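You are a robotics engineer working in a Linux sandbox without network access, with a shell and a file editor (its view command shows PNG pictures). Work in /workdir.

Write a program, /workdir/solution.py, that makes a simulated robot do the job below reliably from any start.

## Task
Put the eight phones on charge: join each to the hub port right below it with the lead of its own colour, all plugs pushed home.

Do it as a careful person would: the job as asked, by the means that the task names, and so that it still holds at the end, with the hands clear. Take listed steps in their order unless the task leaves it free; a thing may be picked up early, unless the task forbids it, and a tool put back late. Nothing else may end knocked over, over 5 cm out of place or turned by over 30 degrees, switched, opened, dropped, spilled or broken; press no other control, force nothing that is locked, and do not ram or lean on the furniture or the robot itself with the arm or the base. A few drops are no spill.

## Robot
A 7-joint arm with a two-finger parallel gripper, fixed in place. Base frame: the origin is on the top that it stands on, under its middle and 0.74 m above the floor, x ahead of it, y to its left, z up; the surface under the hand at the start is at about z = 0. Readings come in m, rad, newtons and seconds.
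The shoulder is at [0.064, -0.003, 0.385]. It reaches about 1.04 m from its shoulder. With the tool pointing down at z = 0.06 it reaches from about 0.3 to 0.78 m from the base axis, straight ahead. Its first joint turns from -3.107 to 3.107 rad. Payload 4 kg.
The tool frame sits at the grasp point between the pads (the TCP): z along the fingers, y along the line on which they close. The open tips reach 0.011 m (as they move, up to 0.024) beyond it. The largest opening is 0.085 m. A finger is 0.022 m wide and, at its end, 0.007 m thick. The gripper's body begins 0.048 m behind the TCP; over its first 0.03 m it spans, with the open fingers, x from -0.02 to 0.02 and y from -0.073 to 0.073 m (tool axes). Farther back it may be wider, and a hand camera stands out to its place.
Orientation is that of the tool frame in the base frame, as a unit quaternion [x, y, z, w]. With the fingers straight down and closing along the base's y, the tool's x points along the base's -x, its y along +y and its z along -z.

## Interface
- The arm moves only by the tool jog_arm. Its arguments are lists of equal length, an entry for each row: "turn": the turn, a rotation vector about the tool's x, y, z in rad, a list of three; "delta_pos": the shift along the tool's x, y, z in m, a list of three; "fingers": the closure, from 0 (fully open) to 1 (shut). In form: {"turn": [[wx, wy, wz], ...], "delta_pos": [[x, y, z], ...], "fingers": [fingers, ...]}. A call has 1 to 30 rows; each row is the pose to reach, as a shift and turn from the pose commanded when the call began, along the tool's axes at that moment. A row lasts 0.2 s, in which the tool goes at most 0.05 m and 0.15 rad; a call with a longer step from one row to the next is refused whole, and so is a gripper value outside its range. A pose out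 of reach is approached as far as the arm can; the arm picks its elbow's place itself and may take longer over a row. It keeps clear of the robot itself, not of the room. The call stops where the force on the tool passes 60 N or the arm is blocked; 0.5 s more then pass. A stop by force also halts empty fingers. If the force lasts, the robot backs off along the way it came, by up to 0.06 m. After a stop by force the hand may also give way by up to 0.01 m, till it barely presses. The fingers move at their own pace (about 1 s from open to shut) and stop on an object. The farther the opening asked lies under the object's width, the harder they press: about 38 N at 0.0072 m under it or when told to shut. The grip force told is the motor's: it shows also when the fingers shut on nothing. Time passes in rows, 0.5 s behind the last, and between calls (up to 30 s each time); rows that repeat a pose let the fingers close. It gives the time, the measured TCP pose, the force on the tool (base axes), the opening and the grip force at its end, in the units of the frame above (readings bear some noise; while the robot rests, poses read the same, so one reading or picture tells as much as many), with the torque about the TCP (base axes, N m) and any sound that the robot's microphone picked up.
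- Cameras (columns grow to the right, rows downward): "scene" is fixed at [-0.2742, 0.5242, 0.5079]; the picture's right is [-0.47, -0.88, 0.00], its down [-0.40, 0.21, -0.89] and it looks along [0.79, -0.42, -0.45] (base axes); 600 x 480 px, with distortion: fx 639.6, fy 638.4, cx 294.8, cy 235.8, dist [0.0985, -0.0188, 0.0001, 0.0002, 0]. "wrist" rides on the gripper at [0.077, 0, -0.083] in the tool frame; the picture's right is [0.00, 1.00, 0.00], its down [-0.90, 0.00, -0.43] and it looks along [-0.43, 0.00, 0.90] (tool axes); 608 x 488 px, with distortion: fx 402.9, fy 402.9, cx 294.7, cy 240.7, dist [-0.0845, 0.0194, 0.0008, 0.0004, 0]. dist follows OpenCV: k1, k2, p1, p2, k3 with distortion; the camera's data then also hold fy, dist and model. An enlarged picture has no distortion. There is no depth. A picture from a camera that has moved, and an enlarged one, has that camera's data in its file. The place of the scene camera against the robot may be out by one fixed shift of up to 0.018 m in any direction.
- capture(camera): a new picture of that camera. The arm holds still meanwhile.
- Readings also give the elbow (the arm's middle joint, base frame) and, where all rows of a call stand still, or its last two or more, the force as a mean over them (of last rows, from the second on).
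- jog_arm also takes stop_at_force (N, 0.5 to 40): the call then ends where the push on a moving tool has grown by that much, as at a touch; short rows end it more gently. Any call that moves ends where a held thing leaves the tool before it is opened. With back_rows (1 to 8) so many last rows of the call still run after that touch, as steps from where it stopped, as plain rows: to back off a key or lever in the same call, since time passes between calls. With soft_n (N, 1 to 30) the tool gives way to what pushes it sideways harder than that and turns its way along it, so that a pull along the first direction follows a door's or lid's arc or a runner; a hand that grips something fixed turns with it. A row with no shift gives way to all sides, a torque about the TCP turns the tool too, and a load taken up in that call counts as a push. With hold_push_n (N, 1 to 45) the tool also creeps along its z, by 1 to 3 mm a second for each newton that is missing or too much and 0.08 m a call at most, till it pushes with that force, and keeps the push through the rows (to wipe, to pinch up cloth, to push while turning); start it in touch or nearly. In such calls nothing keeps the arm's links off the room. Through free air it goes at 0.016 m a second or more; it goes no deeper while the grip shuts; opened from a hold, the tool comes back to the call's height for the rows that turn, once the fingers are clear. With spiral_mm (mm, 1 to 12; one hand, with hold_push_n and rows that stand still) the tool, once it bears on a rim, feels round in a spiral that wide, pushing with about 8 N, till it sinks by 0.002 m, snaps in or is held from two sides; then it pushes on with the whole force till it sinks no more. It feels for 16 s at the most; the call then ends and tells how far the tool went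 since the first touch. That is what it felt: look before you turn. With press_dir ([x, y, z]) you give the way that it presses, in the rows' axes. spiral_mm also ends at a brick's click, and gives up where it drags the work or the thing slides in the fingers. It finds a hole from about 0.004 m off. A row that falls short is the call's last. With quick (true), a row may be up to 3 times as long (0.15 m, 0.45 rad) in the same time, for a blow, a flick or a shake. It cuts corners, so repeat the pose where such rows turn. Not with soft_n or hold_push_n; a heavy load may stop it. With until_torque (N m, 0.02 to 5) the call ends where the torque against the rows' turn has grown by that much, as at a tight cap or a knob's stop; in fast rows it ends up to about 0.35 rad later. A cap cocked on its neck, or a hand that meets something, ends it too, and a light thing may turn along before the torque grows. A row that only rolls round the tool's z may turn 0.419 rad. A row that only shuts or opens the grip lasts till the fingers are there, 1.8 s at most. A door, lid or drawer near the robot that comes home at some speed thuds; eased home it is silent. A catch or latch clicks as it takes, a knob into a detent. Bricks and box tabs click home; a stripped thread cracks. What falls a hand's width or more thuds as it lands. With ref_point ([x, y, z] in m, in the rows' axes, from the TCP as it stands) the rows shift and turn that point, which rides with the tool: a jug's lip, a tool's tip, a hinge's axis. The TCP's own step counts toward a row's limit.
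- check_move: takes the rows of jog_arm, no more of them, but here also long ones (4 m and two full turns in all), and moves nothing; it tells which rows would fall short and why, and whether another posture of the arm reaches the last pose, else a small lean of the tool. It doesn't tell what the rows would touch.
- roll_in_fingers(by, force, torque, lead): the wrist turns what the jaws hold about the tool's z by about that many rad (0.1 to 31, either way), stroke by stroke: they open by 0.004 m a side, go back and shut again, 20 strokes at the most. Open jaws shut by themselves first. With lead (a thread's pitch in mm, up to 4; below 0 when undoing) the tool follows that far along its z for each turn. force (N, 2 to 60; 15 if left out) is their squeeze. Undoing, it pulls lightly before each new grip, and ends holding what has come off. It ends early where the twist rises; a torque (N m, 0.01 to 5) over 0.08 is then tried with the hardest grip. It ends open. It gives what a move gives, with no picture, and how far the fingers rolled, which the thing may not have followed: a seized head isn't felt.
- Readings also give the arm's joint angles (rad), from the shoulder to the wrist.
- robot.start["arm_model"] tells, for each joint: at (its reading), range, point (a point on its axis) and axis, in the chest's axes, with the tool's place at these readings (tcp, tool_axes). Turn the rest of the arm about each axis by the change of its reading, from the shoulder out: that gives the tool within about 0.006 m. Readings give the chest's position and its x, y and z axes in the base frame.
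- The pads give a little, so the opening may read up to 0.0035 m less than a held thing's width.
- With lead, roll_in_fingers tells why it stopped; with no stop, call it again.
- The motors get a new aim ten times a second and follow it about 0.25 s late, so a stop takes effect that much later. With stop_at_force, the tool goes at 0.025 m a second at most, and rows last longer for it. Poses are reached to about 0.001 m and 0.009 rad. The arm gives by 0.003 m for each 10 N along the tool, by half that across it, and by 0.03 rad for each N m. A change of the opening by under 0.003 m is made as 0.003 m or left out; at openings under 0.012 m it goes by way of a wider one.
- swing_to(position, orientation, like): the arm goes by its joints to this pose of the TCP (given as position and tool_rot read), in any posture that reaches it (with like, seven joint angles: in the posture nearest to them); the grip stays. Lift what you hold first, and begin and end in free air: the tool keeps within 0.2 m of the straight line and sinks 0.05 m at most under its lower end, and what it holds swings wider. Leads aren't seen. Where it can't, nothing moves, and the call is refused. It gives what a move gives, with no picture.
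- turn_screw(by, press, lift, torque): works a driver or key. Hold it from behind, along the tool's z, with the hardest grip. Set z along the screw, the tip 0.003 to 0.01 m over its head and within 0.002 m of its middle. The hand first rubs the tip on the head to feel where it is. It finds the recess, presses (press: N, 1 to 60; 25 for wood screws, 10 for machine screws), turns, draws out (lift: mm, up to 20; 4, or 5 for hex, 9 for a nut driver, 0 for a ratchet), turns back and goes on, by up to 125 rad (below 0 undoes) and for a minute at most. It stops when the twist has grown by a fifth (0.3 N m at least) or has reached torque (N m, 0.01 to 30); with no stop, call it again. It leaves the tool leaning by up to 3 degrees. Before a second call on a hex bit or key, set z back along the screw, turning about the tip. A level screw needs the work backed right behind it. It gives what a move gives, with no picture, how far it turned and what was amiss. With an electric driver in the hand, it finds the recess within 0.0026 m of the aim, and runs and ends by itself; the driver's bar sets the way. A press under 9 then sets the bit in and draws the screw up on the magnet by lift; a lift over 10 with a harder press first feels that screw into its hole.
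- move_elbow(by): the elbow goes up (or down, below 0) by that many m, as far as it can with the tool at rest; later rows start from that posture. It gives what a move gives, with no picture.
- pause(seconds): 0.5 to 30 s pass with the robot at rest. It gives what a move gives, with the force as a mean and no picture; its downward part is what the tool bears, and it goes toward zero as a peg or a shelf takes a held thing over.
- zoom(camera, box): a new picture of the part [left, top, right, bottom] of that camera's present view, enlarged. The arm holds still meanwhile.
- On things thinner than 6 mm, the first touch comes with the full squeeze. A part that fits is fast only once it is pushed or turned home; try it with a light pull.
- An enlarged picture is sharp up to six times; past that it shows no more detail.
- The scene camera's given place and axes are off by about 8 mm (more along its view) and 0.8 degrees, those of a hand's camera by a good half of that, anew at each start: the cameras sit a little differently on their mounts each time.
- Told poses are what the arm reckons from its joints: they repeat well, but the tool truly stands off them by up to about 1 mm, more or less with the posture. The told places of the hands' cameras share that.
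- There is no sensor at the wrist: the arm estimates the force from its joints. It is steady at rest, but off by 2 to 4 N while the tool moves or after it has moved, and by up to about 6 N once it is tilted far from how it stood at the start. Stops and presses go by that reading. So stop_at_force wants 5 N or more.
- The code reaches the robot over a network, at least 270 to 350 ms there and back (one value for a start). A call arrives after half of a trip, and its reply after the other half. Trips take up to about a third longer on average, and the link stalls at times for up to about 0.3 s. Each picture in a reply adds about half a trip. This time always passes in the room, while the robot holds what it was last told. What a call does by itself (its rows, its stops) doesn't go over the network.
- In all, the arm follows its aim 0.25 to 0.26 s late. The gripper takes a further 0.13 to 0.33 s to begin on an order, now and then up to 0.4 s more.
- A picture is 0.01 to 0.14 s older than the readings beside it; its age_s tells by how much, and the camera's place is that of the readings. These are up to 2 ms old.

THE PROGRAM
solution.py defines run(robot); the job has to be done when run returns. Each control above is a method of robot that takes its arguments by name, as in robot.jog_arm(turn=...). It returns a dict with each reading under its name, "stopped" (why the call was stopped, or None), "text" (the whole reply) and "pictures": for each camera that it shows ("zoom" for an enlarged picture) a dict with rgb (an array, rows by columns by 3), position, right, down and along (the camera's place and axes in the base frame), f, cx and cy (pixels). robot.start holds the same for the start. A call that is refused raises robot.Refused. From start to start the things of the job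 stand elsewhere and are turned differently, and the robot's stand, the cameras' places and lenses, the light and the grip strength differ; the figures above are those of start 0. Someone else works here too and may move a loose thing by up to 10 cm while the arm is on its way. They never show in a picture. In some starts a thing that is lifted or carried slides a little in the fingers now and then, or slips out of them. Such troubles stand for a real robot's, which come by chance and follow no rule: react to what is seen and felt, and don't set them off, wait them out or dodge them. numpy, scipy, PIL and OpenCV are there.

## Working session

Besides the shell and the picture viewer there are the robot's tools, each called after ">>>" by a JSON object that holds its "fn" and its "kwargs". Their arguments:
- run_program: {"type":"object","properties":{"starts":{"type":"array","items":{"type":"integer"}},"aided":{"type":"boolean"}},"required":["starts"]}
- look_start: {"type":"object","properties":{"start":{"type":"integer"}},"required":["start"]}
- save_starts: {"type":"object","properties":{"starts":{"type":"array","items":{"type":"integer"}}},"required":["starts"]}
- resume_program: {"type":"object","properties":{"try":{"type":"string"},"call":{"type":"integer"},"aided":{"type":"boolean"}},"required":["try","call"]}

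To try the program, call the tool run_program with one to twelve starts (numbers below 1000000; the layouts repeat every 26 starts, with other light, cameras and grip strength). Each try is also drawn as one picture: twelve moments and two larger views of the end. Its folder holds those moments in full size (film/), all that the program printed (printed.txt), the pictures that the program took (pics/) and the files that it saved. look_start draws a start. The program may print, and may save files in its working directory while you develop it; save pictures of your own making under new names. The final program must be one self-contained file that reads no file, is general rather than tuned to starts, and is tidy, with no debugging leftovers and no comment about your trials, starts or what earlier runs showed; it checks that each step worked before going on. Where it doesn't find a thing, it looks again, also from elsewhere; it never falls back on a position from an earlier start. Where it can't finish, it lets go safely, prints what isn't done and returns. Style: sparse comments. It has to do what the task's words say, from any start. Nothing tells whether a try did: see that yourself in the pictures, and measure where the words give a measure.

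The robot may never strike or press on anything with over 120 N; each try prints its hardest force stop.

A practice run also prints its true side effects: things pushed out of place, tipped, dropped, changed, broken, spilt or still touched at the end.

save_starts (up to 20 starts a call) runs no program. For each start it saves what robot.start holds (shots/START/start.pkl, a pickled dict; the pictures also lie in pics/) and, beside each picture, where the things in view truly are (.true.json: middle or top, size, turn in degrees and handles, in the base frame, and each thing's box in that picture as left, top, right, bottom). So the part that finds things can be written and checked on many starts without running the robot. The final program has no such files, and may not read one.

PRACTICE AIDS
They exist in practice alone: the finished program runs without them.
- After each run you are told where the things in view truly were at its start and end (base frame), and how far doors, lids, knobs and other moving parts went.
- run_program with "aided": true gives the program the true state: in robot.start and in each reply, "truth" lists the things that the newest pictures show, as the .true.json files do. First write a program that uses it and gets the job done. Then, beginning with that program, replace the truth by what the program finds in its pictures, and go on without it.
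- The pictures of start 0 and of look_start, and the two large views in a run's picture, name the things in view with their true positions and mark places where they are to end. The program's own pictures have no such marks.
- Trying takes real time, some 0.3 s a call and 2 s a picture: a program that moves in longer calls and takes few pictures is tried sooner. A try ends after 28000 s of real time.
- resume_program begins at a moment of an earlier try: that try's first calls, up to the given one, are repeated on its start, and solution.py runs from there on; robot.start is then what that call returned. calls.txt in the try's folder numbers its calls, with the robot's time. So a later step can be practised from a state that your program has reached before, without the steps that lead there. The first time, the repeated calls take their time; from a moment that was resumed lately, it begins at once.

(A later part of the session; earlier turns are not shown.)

```bash
cd /workdir && cat src/a_base.py && cat src/dev.py && cat build.py
```

```text
"""Join eight phones to the hub ports below them, each with the lead of its colour.

The bench frame has its origin on the table under the first hub port: x runs along the
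hub, y into the ports, z up. The hand works with its camera behind the plug.
"""
from collections import Counter, namedtuple

import cv2
import numpy as np
from scipy import ndimage
from scipy.optimize import least_squares, linear_sum_assignment
from scipy.spatial.transform import Rotation

X, Y, Z = np.eye(3)

PORTS = 8
PITCH = 0.066
HUB_PORT = np.array([0.0, 0.0, 0.032])
PHONE_PORT = np.array([0.0, 0.054, 0.0788])
HUB_OPENING = (0.0133, 0.0057)
PHONE_OPENING = (0.0096, 0.0037)

OPENING = 0.0853
TIP_SHUT = 0.0238
TIP_OPEN = 0.011
FINGER_HALF = 0.011
FINGER_THICK = 0.0073
SHOULDER = np.array([0.06, 0.0, 0.385])
WRIST_TO_TCP = 0.3095
WRIST_REACH = (0.267, 0.725)
JOINT_STIFFNESS = np.array([820.0] * 4 + [440.0] * 3)


class Trouble(Exception):
    """The job cannot go on."""


class Setback(Exception):
    """A step has failed, and may be tried again."""


def turn_z(angle):
    return Rotation.from_rotvec(angle * Z).as_matrix()


def wrap(angle):
    return (angle + np.pi) % (2 * np.pi) - np.pi


def tool_axes(yaw=0.0, tilt=0.0):
    """The tool behind a plug that points along y turned by yaw, leaning back by tilt."""
    z = np.array([0.0, np.sin(tilt), -np.cos(tilt)])
    x = np.array([0.0, -np.cos(tilt), -np.sin(tilt)])
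    return turn_z(yaw) @ np.column_stack([x, np.cross(z, x), z])


class Frame:
    def __init__(self, origin=(0.0, 0.0, 0.0), yaw=0.0):
        self.origin, self.yaw = np.array(origin, float), float(yaw)
        self.axes = turn_z(yaw)

    def out(self, points):
        return np.asarray(points) @ self.axes.T + self.origin

    def into(self, points):
        return (np.asarray(points) - self.origin) @ self.axes


class View:
    """A wrist picture, with its camera placed in a given frame and its mount corrected."""

    def __init__(self, picture, frame, mount_error):
        self.picture = picture
        self.rgb = picture['rgb']
        told = np.column_stack([picture[k] for k in ('right', 'down', 'along')])
        self.origin = frame.into(picture['position'] + told @ mount_error[:3])
        self.axes = frame.axes.T @ told @ Rotation.from_rotvec(mount_error[3:]).as_matrix()
        self.focal = np.array([picture['f'], picture.get('fy', picture['f'])])
        self.centre = np.array([picture['cx'], picture['cy']])
        self.dist = np.array(picture.get('dist', np.zeros(5)), float)

    def project(self, points):
        p = (np.asarray(points) - self.origin) @ self.axes
        depth = np.maximum(p[..., 2], 1e-3)
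        x, y = np.clip(p[..., 0] / depth, -1.3, 1.3), np.clip(p[..., 1] / depth, -1.3, 1.3)
        k1, k2, p1, p2, k3 = self.dist
        r = x * x + y * y
        gain = 1 + r * (k1 + r * (k2 + r * k3))
        xy = np.stack([x * gain + 2 * p1 * x * y + p2 * (r + 2 * x * x),
                       y * gain + p1 * (r + 2 * y * y) + 2 * p2 * x * y], -1)
        return xy * self.focal + self.centre

    def sample(self, points, image=None):
        return read(self.rgb if image is None else image, self.project(points))

    def clear(self, points):
        """Which points fall in the picture and clear of the open fingers."""
        at = self.project(points)
        height, width = self.rgb.shape[:2]
        inside = (at > 3).all(-1) & (at[..., 0] < width - 4) & (at[..., 1] < height - 4)
        across, down = np.moveaxis((at - self.centre) / self.focal, -1, 0)
        tip_row, left, right = self.picture.get('fingers', (np.inf, 0, 0))
        return inside & ((down < tip_row) | ((across > left) & (across < right)))


def grid(origin, along_columns, along_rows, columns, rows):
    return (np.asarray(origin) + np.arange(columns)[None, :, None] * along_columns
            + np.arange(rows)[:, None, None] * along_rows)


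class Arm:
    """Moves in the working frame, and keeps track of the commanded pose."""

    def __init__(self, robot):
        self.robot = robot
        self.reading = robot.start
        self.frame = Frame()
        self.mount_error = np.zeros(6)
        self.calibrated = False
        self.closure = 0.0
        self.yaw = 0.0
        self.picture = None
        self.resync()

    @property
    def position(self):
        return self.frame.into(self.reading['position'])

    @property
    def axes(self):
        return self.frame.axes.T @ Rotation.from_quat(self.reading['tool_rot']).as_matrix()

    @property
    def tilt(self):
        return float(np.arcsin(self.axes[:, 2] @ turn_z(self.yaw) @ Y))

    @property
    def force(self):
        return np.array(self.reading['force']) @ self.frame.axes

    @property
    def width(self):
        return self.reading['gripper_width']

    def use_frame(self, frame):
        self.yaw += self.frame.yaw - frame.yaw
        self.frame = frame
        self.resync()

    def resync(self):
        self.aim, self.aim_axes, self.doubt = self.position, self.axes, 1.0

    def give(self, force):
        """How far beyond the tool the aim has to lie for the arm to exert that force."""
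        model, reading = self.robot.start['arm_model'], self.reading
        turn, shift, levers = np.eye(3), np.array(reading['chest position']), np.zeros((7, 3))
        for i, angle in enumerate(np.subtract(reading['joint angles'], model['at'])):
            point, axis = turn @ model['point'][i] + shift, turn @ model['axis'][i]
            levers[i] = np.cross(axis, reading['position'] - point) @ self.frame.axes
            step = Rotation.from_rotvec(angle * axis).as_matrix()
            turn, shift = step @ turn, step @ (shift - point) + point
        return (levers @ force / JOINT_STIFFNESS) @ levers

    def stretch(self, position, axes):
        """How far the wrist would be outside its range of reach; at most 0 within it."""
        wrist = self.frame.out(np.asarray(position) - axes[:, 2] * WRIST_TO_TCP)
        distance = np.linalg.norm(wrist - SHOULDER)
        return max(WRIST_REACH[0] - distance, distance - WRIST_REACH[1])

    def within_reach(self, position, axes):
        """The pose, leant about the fingertips toward or from the shoulder as far as the reach demands."""
        outward = (position - self.frame.into(SHOULDER)) * [1, 1, 0]
        pivot = np.cross(outward, Z) / np.linalg.norm(outward) * np.sign(np.linalg.norm(outward) - 0.5)
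        for angle in np.arange(0, 0.8, 0.004):
            leant = Rotation.from_rotvec(angle * pivot).as_matrix() @ axes
            shifted = position + 0.02 * (axes - leant)[:, 2]
            if self.stretch(shifted, leant) < 0:
                break
        return shifted, leant

    def wound(self, yaw, position):
        """The yaw, counted the way round that the last joint can turn."""
        outward = position - self.frame.into(SHOULDER)
        least = np.arctan2(outward[1], outward[0]) - np.pi / 2 - 0.4
        return least + (yaw - least) % (2 * np.pi)

    def travel(self, *poses, step=0.04, **options):
        """Go through (position, yaw, tilt) poses, where a stop is a setback."""
        path, last = [], np.r_[self.aim, self.yaw, self.tilt]
        for position, yaw, tilt in poses:
            goal = np.r_[position, yaw, tilt]
            count = max(np.linalg.norm((goal - last)[:3]) / step, np.linalg.norm((goal - last)[3:]) / 0.11)
            path += [(state[:3], tool_axes(*state[3:])) for state in np.linspace(last, goal, int(count) + 2)[1:]]
            last = goal
        if not self.follow(path, **options):
            raise Setback(self.reading['stopped'])

    def follow(self, poses, step=0.04, turn_step=0.12, hold=0, **options):
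        """Go through (position, axes) poses along straight lines; False if it was stopped."""
        rows = []
        position, axes = self.aim, self.aim_axes
        for pose in poses:
            goal, goal_axes = self.within_reach(*pose)
            shift = goal - position
            turn = Rotation.from_matrix(goal_axes @ axes.T).as_rotvec()
            count = int(max(1, np.ceil(np.linalg.norm(shift) / step),
                            np.ceil(np.linalg.norm(turn) / turn_step)))
            rows += [(position + shift * t, Rotation.from_rotvec(turn * t).as_matrix() @ axes)
                     for t in np.arange(1, count + 1) / count]
            position, axes = rows[-1]
        rows += rows[-1:] * hold
        while rows:
            count = 1
            while count < min(len(rows), 30) and np.trace(rows[count][1] @ self.aim_axes.T) > -0.5:
                count += 1
            if not self.jog(rows[:count], **options):
                return False
            rows = rows[count:]
        return True

    def jog(self, rows, loaded=False, **options):
        start, start_axes = self.aim, self.aim_axes
        self.reading = self.robot.jog_arm(
            turn=[Rotation.from_matrix(start_axes.T @ axes).as_rotvec().tolist() for _, axes in rows],
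            delta_pos=[((position - start) @ start_axes).tolist() for position, _ in rows],
            fingers=[self.closure] * len(rows), **options)
        self.aim, self.aim_axes = rows[-1]
        self.yaw += wrap(np.arctan2(-self.axes[1, 1], -self.axes[0, 1]) - self.yaw)
        if self.reading['stopped']:
            self.resync()
            return False
        if not loaded:
            self.doubt += 0.02 + (np.linalg.norm(self.aim - start) / 0.15) ** 2
            error = self.position - self.aim
            gain = 1.0 if np.linalg.norm(error) > 0.003 else self.doubt / (self.doubt + 1)
            self.doubt = max(self.doubt * (1 - gain), 0.1)
            self.aim = self.aim + gain * error
            lean = Rotation.from_matrix(self.axes @ self.aim_axes.T).as_rotvec()
            gain = 1.0 if np.linalg.norm(lean) > 0.03 else 0.3
            self.aim_axes = Rotation.from_rotvec(gain * lean).as_matrix() @ self.aim_axes
        return True

    def move(self, position, axes=None, **options):
        return self.follow([(position, self.aim_axes if axes is None else axes)], **options)

    def set_opening(self, width):
        self.closure = float(np.clip(1 - width / OPENING, 0, 1))

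    def swing(self, position, yaw, tilt):
        """Take up the posture with the elbow high and the last joint wound to the working side."""
        goal = self.frame.out(position)
        bearing = np.arctan2(goal[1], goal[0] - SHOULDER[0])
        try:
            self.reading = self.robot.swing_to(
                position=goal.tolist(),
                orientation=Rotation.from_matrix(self.frame.axes @ tool_axes(yaw, tilt)).as_quat().tolist(),
                like=[bearing, 0.5, 0.0, 1.5, 0.0, 1.1, max(yaw + self.frame.yaw - bearing - np.pi / 2, -2.9)])
        except self.robot.Refused:
            note('EV no swing')
            return self.travel((position, yaw, tilt))
        self.yaw = yaw
        self.resync()

    def view(self, picture):
        return View(picture, self.frame, self.mount_error)

    def look(self):
        picture = self.picture = dict(self.robot.capture(camera='wrist')['pictures']['wrist'])
        picture['tool'] = (self.frame.out(self.position), self.frame.axes @ self.axes)
        view = self.view(picture)
        tip = TIP_OPEN + (TIP_SHUT - TIP_OPEN) * np.sqrt(max(1 - self.width / OPENING, 0))
        margin = 0.002 if self.calibrated else 0.012
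        corners = np.array([[FINGER_HALF, 0, tip + margin],
                            [-FINGER_HALF, margin - self.width / 2, tip],
                            [-FINGER_HALF, self.width / 2 - margin, tip]])
        at = (view.project(self.position + corners @ self.axes.T) - view.centre) / view.focal
        picture['fingers'] = (at[0, 1], at[1, 0], at[2, 0])
        return view

    def outlook(self):
        """The last plain picture's camera, moved to where it now is."""
        origin, axes = self.picture['tool']
        view, turn = View(self.picture, Frame(), self.mount_error), self.axes @ axes.T
        view.origin, view.axes = self.position + turn @ (view.origin - origin), turn @ view.axes
        return view

    def zoom(self, point):
        """An enlarged picture of what lies around a point."""
        view = self.outlook()
        size = np.array(view.rgb.shape[1::-1])
        half = size * min(0.026 / np.linalg.norm(point - view.origin), 0.4)
        middle = np.clip(view.project(point), half, size - half)
        box = np.round(np.r_[middle - half, middle + half]).astype(int).tolist()
        return self.view(self.robot.zoom(camera='wrist', box=box)['pictures']['zoom'])


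import pickle, time, traceback
np.set_printoptions(precision=4, suppress=True, linewidth=200)
_LOG = []
def note(*a):
    if not _LOG: _LOG.append(open('log.txt', 'w'))
    print('[%d|%d]' % (Spy.calls, Spy.pics), *[('%.4f' % x if isinstance(x, (float, np.floating)) else x) for x in a], file=_LOG[0], flush=True)
class Spy:
    calls = 0; pics = 0; truth = None
    def __init__(s, robot): s._r = robot; s.start = robot.start; s.Refused = robot.Refused
    def __getattr__(s, name):
        def call(**kw):
            o = getattr(s._r, name)(**kw); Spy.calls += 1
            if o.get('truth'): Spy.truth = o['truth']
            if o.get('stopped') or 'heard' in o['text']: note('  !', name, o.get('stopped'), [l for l in o['text'].split('\n') if 'heard' in l])
            return o
        return call
def keep(arm, view, tag=''):
    Spy.pics += 1
    p = dict(view.picture); p['png'] = cv2.imencode('.jpg', p.pop('rgb')[:, :, ::-1], [cv2.IMWRITE_JPEG_QUALITY, 97, cv2.IMWRITE_JPEG_SAMPLING_FACTOR, cv2.IMWRITE_JPEG_SAMPLING_FACTOR_444])[1]
    p.update(frame=(arm.frame.origin, arm.frame.yaw), mount=arm.mount_error, truth=Spy.truth, width=arm.width)
    pickle.dump(p, open('p%03d.pkl' % Spy.pics, 'wb')); return view
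_look = Arm.look
Arm.look = lambda s, *a, **k: keep(s, _look(s, *a, **k))
_zoom = Arm.zoom
Arm.zoom = lambda s, *a, **k: keep(s, _zoom(s, *a, **k))
NAMES = 'red yellow blue white green purple orange black'.split()
def check(arm, k, plug, look=False):
    """error of a plug estimate against the truth, plug axes, mm"""
    if look and Spy.truth: arm.look()
    if plug is None or not Spy.truth or plug.kind is CORD: return ''
    ts = [t for t in Spy.truth if t['name'].startswith(plug.kind.name) and (k is None or NAMES[k] in t['name'])]
    if not ts: return 'no truth'
    t = min(ts, key=lambda t: np.linalg.norm(arm.frame.into(t['centre']) - plug.centre))
    yaw = wrap(np.radians(t['yaw']) - arm.frame.yaw)
    if np.linalg.norm(arm.frame.into(t['centre']) - plug.centre) > 0.04: return 'no truth'
    e = (arm.frame.into(t['centre']) - plug.centre) @ turn_z(plug.yaw) - (0.00025 * Y if plug.kind is WIDE else -0.001 * Y)
    return 'TRUE%s dyaw %.0f tilt %s' % (np.round(e * 1000, 1), np.degrees(wrap(yaw - plug.yaw)), t['tilt'])
def picture(tm, leads, k=1.0):
    im = np.clip(tm.rgb, 0, 255).astype(np.uint8)[:, :, ::-1].copy()
    px = lambda p: np.round((tm.pixels(p) + .5) * k).astype(np.int32)
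    for l in leads.values():
        for q, v in zip(px(l.cable), l.shown): cv2.circle(im, tuple(q), 1, (255, 255, 0) if v > .4 else (255, 0, 255), -1)
        for p in l.plugs.values():
            R = turn_z(p.yaw); w = p.kind.width / 2
            cv2.polylines(im, [px(p.centre + np.array([[-w, -.011, 0], [w, -.011, 0], [w, .011, 0], [0, .02, 0], [-w, .011, 0]]) @ R.T)], True, (255, 0, 255) if p.kind is WIDE else (255, 255, 0), 1)
    im = im[::-1].copy()
    for j, l in leads.items():
        for p in l.plugs.values():
            q = px(p.centre); cv2.putText(im, '%s%.0f' % ('RYBWGPOK'[j], p.score * 100), (q[0] - 14, im.shape[0] - q[1] - int(22 * k)), 0, .4, (0, 0, 0), 1)
    cv2.imwrite('map%03d.jpg' % Spy.pics, im); return 'map%03d' % Spy.pics
import sys,glob,re,ast
# usage: build.py dev [mainfile] | final
parts=sorted(glob.glob('src/[a-z]_*.py'))
if sys.argv[1]=='dev':
    s=''.join(open(f).read() for f in parts)+open('src/dev.py').read()
    if len(sys.argv)>2: s+='\n\n'+open(sys.argv[2]).read()
    s+='''

_run = run
def run(robot):
    try: _run(Spy(robot))
    except BaseException as e:
        note(traceback.format_exc()); print('CRASH', repr(e)[:200])
'''
else:
    s=''.join(open(f).read() for f in parts)
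    lines=s.split('\n'); drop=set()
    for n in ast.walk(ast.parse(s)):
        if isinstance(n,ast.Expr) and isinstance(n.value,ast.Call) and getattr(n.value.func,'id','')=='note':
            drop|=set(range(n.lineno-1,n.end_lineno))
    s='\n'.join(l for i,l in enumerate(lines) if i not in drop)
    assert 'note(' not in s
compile(s,'solution.py','exec')
open('solution.py','w').write(s); print(len(s.split('\n')),'lines')
```

```bash
cd /workdir && cat src/c_leads.py
```

```text
# Finding plugs and cables

Kind = namedtuple('Kind', 'name width height nose nose_width nose_height opening')
WIDE = Kind('wide', 0.016, 0.008, 0.0085, 0.012, 0.0045, HUB_OPENING)
SMALL = Kind('small', 0.012, 0.007, 0.006, 0.0082, 0.003, PHONE_OPENING)
CORD = Kind('cable', 0.004, 0.004, 0.0, 0.0, 0.0, None)
Plug = namedtuple('Plug', 'kind centre yaw pitch colour score', defaults=(0.0, 0.0, None, 0.0))
Lead = namedtuple('Lead', 'plugs cable points radii shown support')
BODY = 0.0215
CABLE = 0.216
CABLE_STEP = 0.004


def heading(yaw):
    return np.stack([-np.sin(yaw), np.cos(yaw), np.zeros_like(yaw)], -1)


def tail(plug):
    return plug.centre - (BODY / 2 + 0.006) * heading(plug.yaw)


def mouth(plug):
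    return plug.centre + BODY / 2 * heading(plug.yaw)


def best_of(plugs):
    return max(plugs.values(), key=lambda plug: plug.score)


def shade_distance(image, colour, darkest, lightest):
    """Distance of each pixel from the colour, seen in any light between two factors."""
    factor = np.clip((image * colour).sum(-1) / ((colour * colour).sum(-1) + 1), darkest, lightest)
    return np.linalg.norm(image - factor[..., None] * colour, axis=-1)


class Palette:
    """The phones' colours, each in every strength of light and sheen."""

    def __init__(self, colours):
        colours = self.colours = np.array(colours) * [0.96, 1.0, 1.08]
        light = colours[colours.min(1).argmax()]
        self.table = np.zeros((PORTS, 64, 64, 64), np.float32)
        gain, sheen = np.mgrid[0.8:3.0:150j, 0:1:40j].reshape(2, -1, 1)
        for k, colour in enumerate(colours):
            shades = np.minimum(gain * colour + sheen * np.minimum(0.3 * gain, 0.6) * light, 255)
            shades = shades[shades.min(1) < 256 * (colour.min() / light.min()) ** 0.25]
            elsewhere = np.ones((64, 64, 64), bool)
            elsewhere[tuple((shades // 4).astype(int).T)] = False
            self.table[k] = 4 * ndimage.distance_transform_edt(elsewhere)

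    def gap(self, image, k=slice(None)):
        red, green, blue = np.moveaxis(np.asarray(image).astype(int) // 4, -1, 0)
        return self.table[k, red, green, blue]

    def top_gaps(self, colour):
        """The gaps for a plug's top, which gets more light than the phones' sides."""
        return self.gap(colour) + 0.5 * np.maximum(1.2 * np.linalg.norm(self.colours, axis=1) - np.linalg.norm(colour), 0)

    def likeness(self, image, k, ground):
        """Near 1 where a pixel has the k-th colour rather than that of the ground."""
        unmixed = np.clip(image + 0.3 * (image - ground), 0, 255)
        gap = np.minimum(self.gap(image, k), self.gap(unmixed, k) + 2) + 4
        contrast = shade_distance(image, ground, 0.55, 1.1)
        return contrast ** 3 / (contrast ** 3 + (1.5 * gap) ** 3 + 20 ** 3) / (1 + (gap / 30) ** 4)


def plug_templates(kind, yaws, lean, offsets):
    """Weights for the top's own colour and for that colour in shade, at each yaw.

    The offsets lie in the plane of the plug's top; lean is how far its foot appears shifted.
    """
    cos, sin = np.cos(yaws, dtype=np.float32)[:, None], np.sin(yaws, dtype=np.float32)[:, None]
    u, v = (cos * offsets[0] + sin * offsets[1]), (cos * offsets[1] - sin * offsets[0])
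    du, dv = (cos * float(lean[0]) + sin * float(lean[1])) / 2, (cos * float(lean[1]) - sin * float(lean[0])) / 2
    half, end = kind.width / 2, BODY / 2
    off_top = np.maximum(np.abs(u) - half, np.abs(v) - end)
    across, along = np.abs(u - du), v - dv
    off_body = np.maximum(across - half - np.abs(du), np.abs(along) - end - np.abs(dv))
    off_nose = np.maximum(across - kind.nose_width / 2, np.abs(along - end - kind.nose / 2) - kind.nose / 2)
    off_tail = np.maximum(across - 0.002, np.abs(along + end + 0.007) - 0.007)

    def within(distance):
        return np.clip(0.5 - distance / 0.001, 0, 1)

    def share(weight):
        return weight / (weight.sum(1, keepdims=True) + 1e-6)

    nose = within(off_nose + 0.0005) * within(0.0005 - off_top)
    tail = within(off_tail + 0.0005) * within(-off_body)
    around = (within(np.minimum(off_body - 0.003, off_tail - 0.005)) * within(-off_body)
              * within(0.001 - off_nose) * within(0.0015 - off_tail))
    beyond = within(np.maximum(across - 0.003, np.abs(along - end - kind.nose - 0.003) - 0.002))
    return (0.45 * share(within(off_top)) - 0.2 * share(nose),
            0.35 * share(within(off_body)) + 0.2 * share(tail) - 0.8 * share(around) - 0.1 * share(beyond))


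def fit_plugs(view, palette, seed, floor=0.0):
    """The best fit of each kind of plug to the patch of even colour at the seed."""
    res, half, reach = 0.001, 28, 7
    yaws = np.arange(-np.pi, np.pi, np.pi / 24)
    size, top = 2 * (half + reach) + 1, np.array([seed[0], seed[1], floor + 0.0075])
    patch = view.sample(grid(top - (half + reach) * res * (X + Y), res * X, res * Y, size, size))
    core = slice(half + reach - 2, half + reach + 3)
    colour = np.median(patch[core, core], (0, 1))
    ground = np.median(patch[::2, ::2], (0, 1))
    gaps = palette.top_gaps(colour)
    if gaps.min() > 25:
        return {}
    shaded = palette.likeness(patch, gaps.argmin(), ground)
    own = shaded / (1 + (shade_distance(patch, colour, 0.88, 1.12) / (12 + 0.06 * colour.max())) ** 4)
    if shaded[core, core].mean() < 0.35:
        return {}
    windows = [np.lib.stride_tricks.sliding_window_view(layer, (2 * half + 1,) * 2)
               .reshape((2 * reach + 1) ** 2, -1).astype(np.float32) for layer in (own, shaded)]
    offsets = (np.indices((2 * half + 1,) * 2).reshape(2, -1)[::-1] - half).astype(np.float32) * res
    sight = top - view.origin
    fits = {}
    for kind in (WIDE, SMALL):
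        weights = plug_templates(kind, yaws, sight * kind.height / sight[2], offsets)
        score = (windows[0] @ weights[0].T + windows[1] @ weights[1].T) / shaded[core, core].mean()
        place, turn = np.unravel_index(score.argmax(), score.shape)
        shift = (np.array(divmod(place, 2 * reach + 1)) - reach)[::-1] * res
        centre = np.append(top[:2] + shift, floor + kind.height / 2)
        plug = fit_outline(view, Plug(kind, centre, float(yaws[turn]), colour=colour))
        fits[kind] = plug._replace(score=(plug.score + float(score.max())) / 2)
    return fits


def plug_edges(kind, eye):
    """Points on a plug's outline as seen from the eye, and their outward directions; plug axes."""
    half, end, top = kind.width / 2 - 0.0003, BODY / 2, kind.height / 2
    nose, tip, thin = kind.nose_width / 2, end + kind.nose, kind.height / 4
    edges = [([1.5e-3 - half, end, top if eye[1] < end else thin], X, kind.width - 0.003, Y, 6),
             ([1.5e-3 - nose, tip, thin if eye[1] < tip else -thin], X, kind.nose_width - 0.003, Y, 4)]
    for side in (-1, 1):
        level = 1 if side * eye[0] < half else -1
        edges += [([side * half, 0.002 - end, level * top], Y, BODY - 0.004, side * X, 8),
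                  ([side * nose, end + 0.003, level * thin], Y, kind.nose - 0.0045, side * X, 3),
                  ([side * 0.0038, 0.0008 - end, top if eye[1] > -end else -top], side * X, half - 0.005, -Y, 2),
                  ([side * 0.002, -end - 0.009, 0], Y, 0.004, side * X, 2)]
    return np.array([[start + t * along, outward] for start, along, length, outward, count in edges
                     for t in np.linspace(0, length, count)]).transpose(1, 0, 2)


def edge_profiles(view, points, outward, steps):
    """How sharply the colour changes along each outward line, against the sharpest change nearby."""
    lines = view.sample(points[:, None] + steps[:, None] * outward[:, None])
    slope = np.linalg.norm(ndimage.gaussian_filter1d(lines, 2, axis=1, order=1, mode='nearest'), axis=2)
    return slope / (ndimage.maximum_filter1d(slope, 17, axis=1) + 1.5)


def fit_outline(view, plug):
    """Move a plug in its own plane until its outline lies on the picture's edges."""
    steps = np.linspace(-0.006, 0.006, 49)
    for reach, swing in ((0.003, 0.15), (0.001, 0.04)):
        axes = turn_z(plug.yaw)
        points, outward = plug_edges(plug.kind, (view.origin - plug.centre) @ axes)
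        profiles = edge_profiles(view, plug.centre + points @ axes.T, outward @ axes.T, steps)
        moves = np.mgrid[-1:1:13j, -1:1:13j, -1:1:11j].reshape(3, -1).T * [reach, reach, swing]
        shifts = moves @ [outward[:, 0], outward[:, 1], np.cross(points, outward)[:, 2]]
        where = np.stack(np.broadcast_arrays((shifts - steps[0]) / 0.00025, np.arange(len(points))), -1)
        score = read(profiles, where).mean(1)
        move = moves[score.argmax()]
        plug = plug._replace(centre=plug.centre + axes[:, :2] @ move[:2], yaw=float(wrap(plug.yaw + move[2])))
    return plug._replace(score=float(score.max()))


class TableMap:
    """The table from above, pieced together from the views with least glare and slant."""

    RES = 0.001

    def __init__(self, views, palette, low=(-0.16, -0.5), high=(0.64, 0.0)):
        self.views, self.palette, self.low = views, palette, np.array(low)
        self.shape = columns, rows = np.round((np.array(high) - low) / self.RES).astype(int)
        coarse = grid([*(self.low + 1.5 * self.RES), 0.003], 4 * self.RES * X, 4 * self.RES * Y,
                      columns // 4, rows // 4)
        size = (4 * (columns // 4), 4 * (rows // 4))
        self.rgb = np.zeros((size[1], size[0], 3), np.float32)
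        self.ground = self.rgb.copy()
        self.source = np.full(size[::-1], -1)
        least = np.full(size[::-1], 50.0)
        for i, view in enumerate(views):
            rgb = read(view.rgb, cv2.resize(view.project(coarse), size))
            small = cv2.resize(rgb, coarse.shape[1::-1], interpolation=cv2.INTER_AREA)
            ground = cv2.medianBlur(small.astype(np.uint8), 15).astype(np.float32)
            clear = view.clear(coarse).astype(np.uint8)
            sight = coarse - view.origin
            slant = np.linalg.norm(sight, axis=-1) ** 2 / view.origin[2]
            glare = np.log(cv2.GaussianBlur(small.min(2), (0, 0), 4, sigmaY=2.5) + 20)
            border = np.maximum(1 - cv2.distanceTransform(clear, cv2.DIST_L2, 3) / 7, 0)
            cost = cv2.resize(np.log(slant) + 3 * glare + 2 * border + 100 * (1.0 - clear), size)
            better = cost < least
            least[better], self.source[better] = cost[better], i
            self.rgb[better], self.ground[better] = rgb[better], cv2.resize(ground, size)[better]
        self.seen = self.source >= 0
        red = self.ground[..., 0]
        self.wood = (red > self.ground.max(2) - 3) & (red > 0.45 * np.median(red[self.seen]))
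        self.off_wood = ndimage.distance_transform_edt(~self.wood).astype(np.float32) * self.RES

    def pixels(self, points):
        return (np.asarray(points)[..., :2] - self.low) / self.RES

    def candidates(self):
        mean = cv2.blur(self.rgb, (8, 8))
        spread = np.sqrt(np.maximum(cv2.blur(self.rgb ** 2, (8, 8)) - mean ** 2, 0).sum(2))
        contrast = shade_distance(mean, self.ground, 0.7, 1.15)
        strength = cv2.GaussianBlur(contrast / (spread + 6), (0, 0), 1.5) * self.seen
        seeds = np.argwhere((strength == cv2.dilate(strength, np.ones((11, 11)))) & (strength > 0.9)
                            & (contrast > 15))
        fits = [fit_plugs(self.views[self.source[row, column]], self.palette,
                          self.low + self.RES * np.array([column, row]))
                for row, column in sorted(seeds, key=lambda seed: -strength[tuple(seed)])[:120]]
        found = []
        for fit in sorted(filter(None, fits), key=lambda fit: -best_of(fit).score):
            if all(np.linalg.norm(best_of(fit).centre - best_of(other).centre) > 0.011 for other in found):
                found.append(fit)
        return found

    def leads(self, colours):
        """The plugs and the cable of each of these colours, as far as they show."""
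        fits = self.candidates()
        slots = [(k, kind) for k in range(PORTS) for kind in (WIDE, SMALL)]
        merit = np.zeros((len(slots), len(fits) + len(slots)))
        bare = np.float32(self.off_wood < 0.015)
        for j, fit in enumerate(fits):
            gaps = self.palette.top_gaps(fit[WIDE].colour)
            least = 0.72 - 0.2 * read(bare, self.pixels([fit[WIDE].centre]))[0]
            merit[:, j] = [fit[kind].score - least - 0.005 * gaps[k] - 0.015 * (gaps[k] - gaps.min())
                           for k, kind in slots]
        chosen = {slots[i]: fits[j][slots[i][1]]
                  for i, j in zip(*linear_sum_assignment(merit, maximize=True)) if merit[i, j] > 0}
        leads = {}
        for k in colours:
            likeness = cv2.GaussianBlur(self.palette.likeness(self.rgb, k, self.ground), (0, 0), 1.0)
            likeness *= 0.25 + 0.75 * bare
            plugs = [plug for (j, _), plug in chosen.items() if j == k]
            traces = [self.trace(likeness, plugs)] if plugs else []
            if not traces or len(traces[0].plugs) < 2:
                merits = merit[2 * k:2 * k + 2, :len(fits)].max(0)
                ends = [best_of(fits[j]) for j in np.argsort(-merits)[:4] if merits[j] > -0.3]
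                traces += [self.trace(likeness, [end._replace(yaw=wrap(end.yaw + turn))])
                           for end in ends for turn in (0, np.pi)]
            lead = max(traces, key=lambda trace: trace.support, default=None)
            if lead and (len(lead.plugs) == 2 or lead.support > 0.2):
                leads[k] = lead
        return leads

    def cluttered(self, plug):
        """Whether a finger beside the plug would come down among the other things on the table."""
        fingers = plug.centre + np.outer([-1, 1], (plug.kind.width / 2 + 0.011) * heading(plug.yaw + np.pi / 2))
        return read(self.off_wood, self.pixels(np.minimum(fingers, [np.inf, -0.04, 0]))).max() > 0.016

    def trace(self, likeness, plugs):
        """Follow the cable from the better plug; a doubtful plug that it does not reach is dropped."""
        ridges = cv2.morphologyEx(likeness, cv2.MORPH_TOPHAT, np.ones((9, 9)))
        ridges[[0, -1]] = ridges[:, [0, -1]] = 0
        first, *others = sorted(plugs, key=lambda plug: -plug.score)
        turns = np.linspace(-0.42, 0.42, 13)
        paths = (tail(first) + np.outer(np.linspace(-0.002, 0.002, 5), heading(first.yaw + np.pi / 2)))[:, None]
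        yaw, gain = np.full(5, first.yaw + np.pi), np.zeros(5)

        def overshoot(points, left):
            return sum(np.clip(np.linalg.norm(points - tail(other), axis=-1) - left, 0, 0.03) for other in others)

        for left in np.arange(CABLE - CABLE_STEP, -1e-6, -CABLE_STEP):
            yaws = yaw[:, None] + turns
            ahead = paths[:, -1:] + CABLE_STEP * heading(yaws)
            gains = (gain[:, None] + read(ridges, self.pixels(ahead)) - 2.5 * turns ** 2).ravel()
            ahead = ahead.reshape(-1, 3)
            order = np.argsort(120 * overshoot(ahead, left) - gains)[:2500]
            cells = np.round(ahead[order] / 0.002) @ [1e6, 1e3, 0] + np.round(yaws.ravel()[order] / 0.2)
            keep = order[np.sort(np.unique(cells, return_index=True)[1])[:500]]
            paths = np.concatenate([paths[keep // len(turns)], ahead[keep, None]], 1)
            yaw, gain = yaws.ravel()[keep], gains[keep]
        cable = paths[np.argmax(gain - 400 * overshoot(paths[:, -1], 0))]
        plugs = [first] + [plug for plug in others if plug.score > 0.66 or overshoot(cable[-1], 0) < 0.02]
        cable = cable if first.kind is WIDE else cable[::-1]
        bodies = [plug.centre + np.outer(np.arange(-3, 5) * 0.004, heading(plug.yaw)) for plug in plugs]
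        points = np.vstack([cable] + bodies)
        radii = np.repeat([0.002] + [plug.kind.width / 2 for plug in plugs], [len(cable)] + [8] * len(plugs))
        shown = read(likeness, self.pixels(points))
        shown /= np.median(shown[:len(cable)]) + 0.05
        shown[len(cable):].reshape(-1, 8)[:, -2:] = 1
        support = np.sqrt(read(ridges, self.pixels(cable))).mean() ** 2
        return Lead({plug.kind: plug for plug in plugs}, cable, points[:, :2], radii, np.minimum(shown, 1), support)


def find_plug(view, palette, k, kind, near, radius):
    """The plug of the k-th colour and of that kind on the table near a place, or None."""
    found = []
    for fit in TableMap([view], palette, near[:2] - radius - 0.04, near[:2] + radius + 0.04).candidates():
        plug, gaps = fit[kind], palette.top_gaps(fit[kind].colour)
        distance = np.linalg.norm((plug.centre - near)[:2])
        if distance < radius and plug.centre[1] < -0.012 and gaps[k] < gaps.min() + 6 and plug.score > 0.56:
            found.append(plug._replace(score=2 * plug.score - best_of(fit).score - distance / 2))
    return max(found, key=lambda plug: plug.score, default=None)


def find_shift(view, palette, k, cable):
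    """How far a traced cable now lies from its trace, or None if it is no longer about there."""
    points = cable[view.clear(cable)] * [1, 1, 0] + 0.002 * Z
    if len(points) < 10:
        return None
    shifts = grid([-0.006, -0.006, 0], 0.001 * X, 0.001 * Y, 13, 13).reshape(-1, 3)
    colours = view.sample(points + shifts[:, None])
    score = palette.likeness(colours, k, np.median(colours, (0, 1))).mean(1)
    note('shift', score.max(), np.median(score))
    return shifts[score.argmax()] if score.max() > np.median(score) + 0.15 else None


# Measuring a plug in enlarged pictures

def plug_axes(plug):
    return Rotation.from_euler('ZX', [plug.yaw, -plug.pitch]).as_matrix()


def silhouette(kind, eye):
    """Points on a plug's silhouette, their outward directions, and which are not on the metal nose."""
    edges = [([0, -BODY / 2 - back, 0], Y, side * X, 0.0024, True)
             for side in (-1, 1) for back in (0.004, 0.0055, 0.007)]
    for middle, size, radius, painted in (
            (np.zeros(3), [kind.width, BODY, kind.height], 0.0012, True),
            ((BODY + kind.nose) / 2 * Y, [kind.nose_width, kind.nose, kind.nose_height], 0.0, False)):
        half = np.array(size) / 2
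        for signs in np.array(list(np.ndindex(3, 3, 3))) - 1:
            if np.abs(signs).sum() == 2 and (signs * (eye - middle) > half).sum() == 1:
                along = 1.0 - np.abs(signs)
                reach = half @ along - 0.001
                edges += [(middle + signs * (half - radius) + t * along, along, signs, radius, painted)
                          for t in np.linspace(-reach, reach, int(reach / 0.0009) + 1)]
    points, along, side, radius, painted = map(np.array, zip(*edges))
    outward = np.cross(along, eye - points)
    outward *= np.sign((outward * side).sum(1))[:, None] / np.linalg.norm(outward, axis=1)[:, None]
    behind_boot = (np.abs(points[:, 1] + BODY / 2) < 0.002) & (np.abs(points[:, 0]) < 0.004)
    behind_body = np.abs(points[:, 1] - BODY / 2 - 0.0012) < 0.0015
    shown = ~(behind_boot | behind_body)
    return (points + radius[:, None] * outward)[shown], outward[shown], painted[shown]


class Closeup:
    """An enlarged view, for matching the silhouette of a plug of the k-th colour."""

    def __init__(self, view, palette, k):
        rgb = cv2.GaussianBlur(view.rgb.astype(np.float32), (0, 0), 1.2)
        likeness = palette.likeness(rgb, k, np.median(rgb[::8, ::8], (0, 1)))
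        self.view, self.layers = view, np.dstack([np.sqrt(rgb), likeness]).astype(np.float32)

    def match(self, kind, centres, axes, blur, with_nose=True):
        """A score for each of many poses that lie close together."""
        view = self.view
        points, outward, painted = silhouette(kind, (view.origin - centres[0]) @ axes[0])
        at = view.project(centres[:, None] + points @ axes.transpose(0, 2, 1))
        step = view.project(centres[0] + (points + blur * outward) @ axes[0].T) - at[0]
        change = read(self.layers, at - step) - read(self.layers, at + step)
        edge = np.linalg.norm(change[..., :3], axis=2)
        return (edge / (edge + 0.8) + 0.5 * painted * change[..., 3])[:, painted | with_nose].mean(1)


def fit_pose(closeups, plug):
    """Fit the place and attitude of a plug that rests on the table, by ever narrower sampling."""
    random, kind = np.random.default_rng(0), plug.kind
    feet = np.array([[0, -BODY / 2, -kind.height / 2], [0, BODY / 2, -kind.height / 2],
                     [0, BODY / 2 + kind.nose, -kind.nose_height / 2]])
    centre, attitude = plug.centre + 0.0005 * Z, plug_axes(plug._replace(pitch=0.08))
    spread = np.diag([0.0015, 0.003, 0.0012, 0.13, 0.06, 0.08])
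    for blur in (0.0015, 0.0012, 0.001, 0.0007, 0.0005, 0.0004, 0.0003, 0.0003):
        moves = np.vstack([np.zeros(6), random.standard_normal((round(blur * 1.5e6), 6)) @ spread])
        centres = centre + moves[:, :3] @ attitude.T
        axes = attitude @ Rotation.from_rotvec(moves[:, 3:]).as_matrix()
        score = np.mean([closeup.match(kind, centres, axes, blur) for closeup in closeups], 0)
        lowest = centres[:, 2] + (axes[:, 2] @ feet.T).min(1)
        best = moves[np.argsort(score - 40 * np.minimum(np.abs(lowest), 0.002))[-len(moves) // 16:]]
        move, spread = best.mean(0), 1.15 * np.linalg.cholesky(np.cov(best.T)).T
        centre, attitude = centre + attitude @ move[:3], attitude @ Rotation.from_rotvec(move[3:]).as_matrix()
    yaw, lift, _ = Rotation.from_matrix(attitude).as_euler('ZXY')
    centre[2] = max(centre[2] - 0.001, -(feet @ attitude[2]).min())
    return plug._replace(centre=centre, yaw=float(yaw), pitch=-float(lift), score=float(score.max()))


def standoff(closeup, seated):
    """How far a plug stands out from its seat in a port, or None if the port is empty."""
    shifts = np.mgrid[-0.002:0.002:17j, 0.002:-0.009:45j, 0:0:1j].reshape(3, -1).T
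    score = closeup.match(seated.kind, seated.centre + shifts, np.eye(3)[None], 0.0004, with_nose=False)
    gaping = find_port(closeup.view, mouth(seated), seated.kind.opening, 0.003) is not None
    note('standoff', seated.kind.name, round(float(score.max()), 2), round(float(np.median(score)), 2), shifts[score.argmax()] * 1000, gaping)
    return None if gaping or score.max() < (0.63 if seated.kind is WIDE else 0.53) else -shifts[score.argmax(), 1]
```

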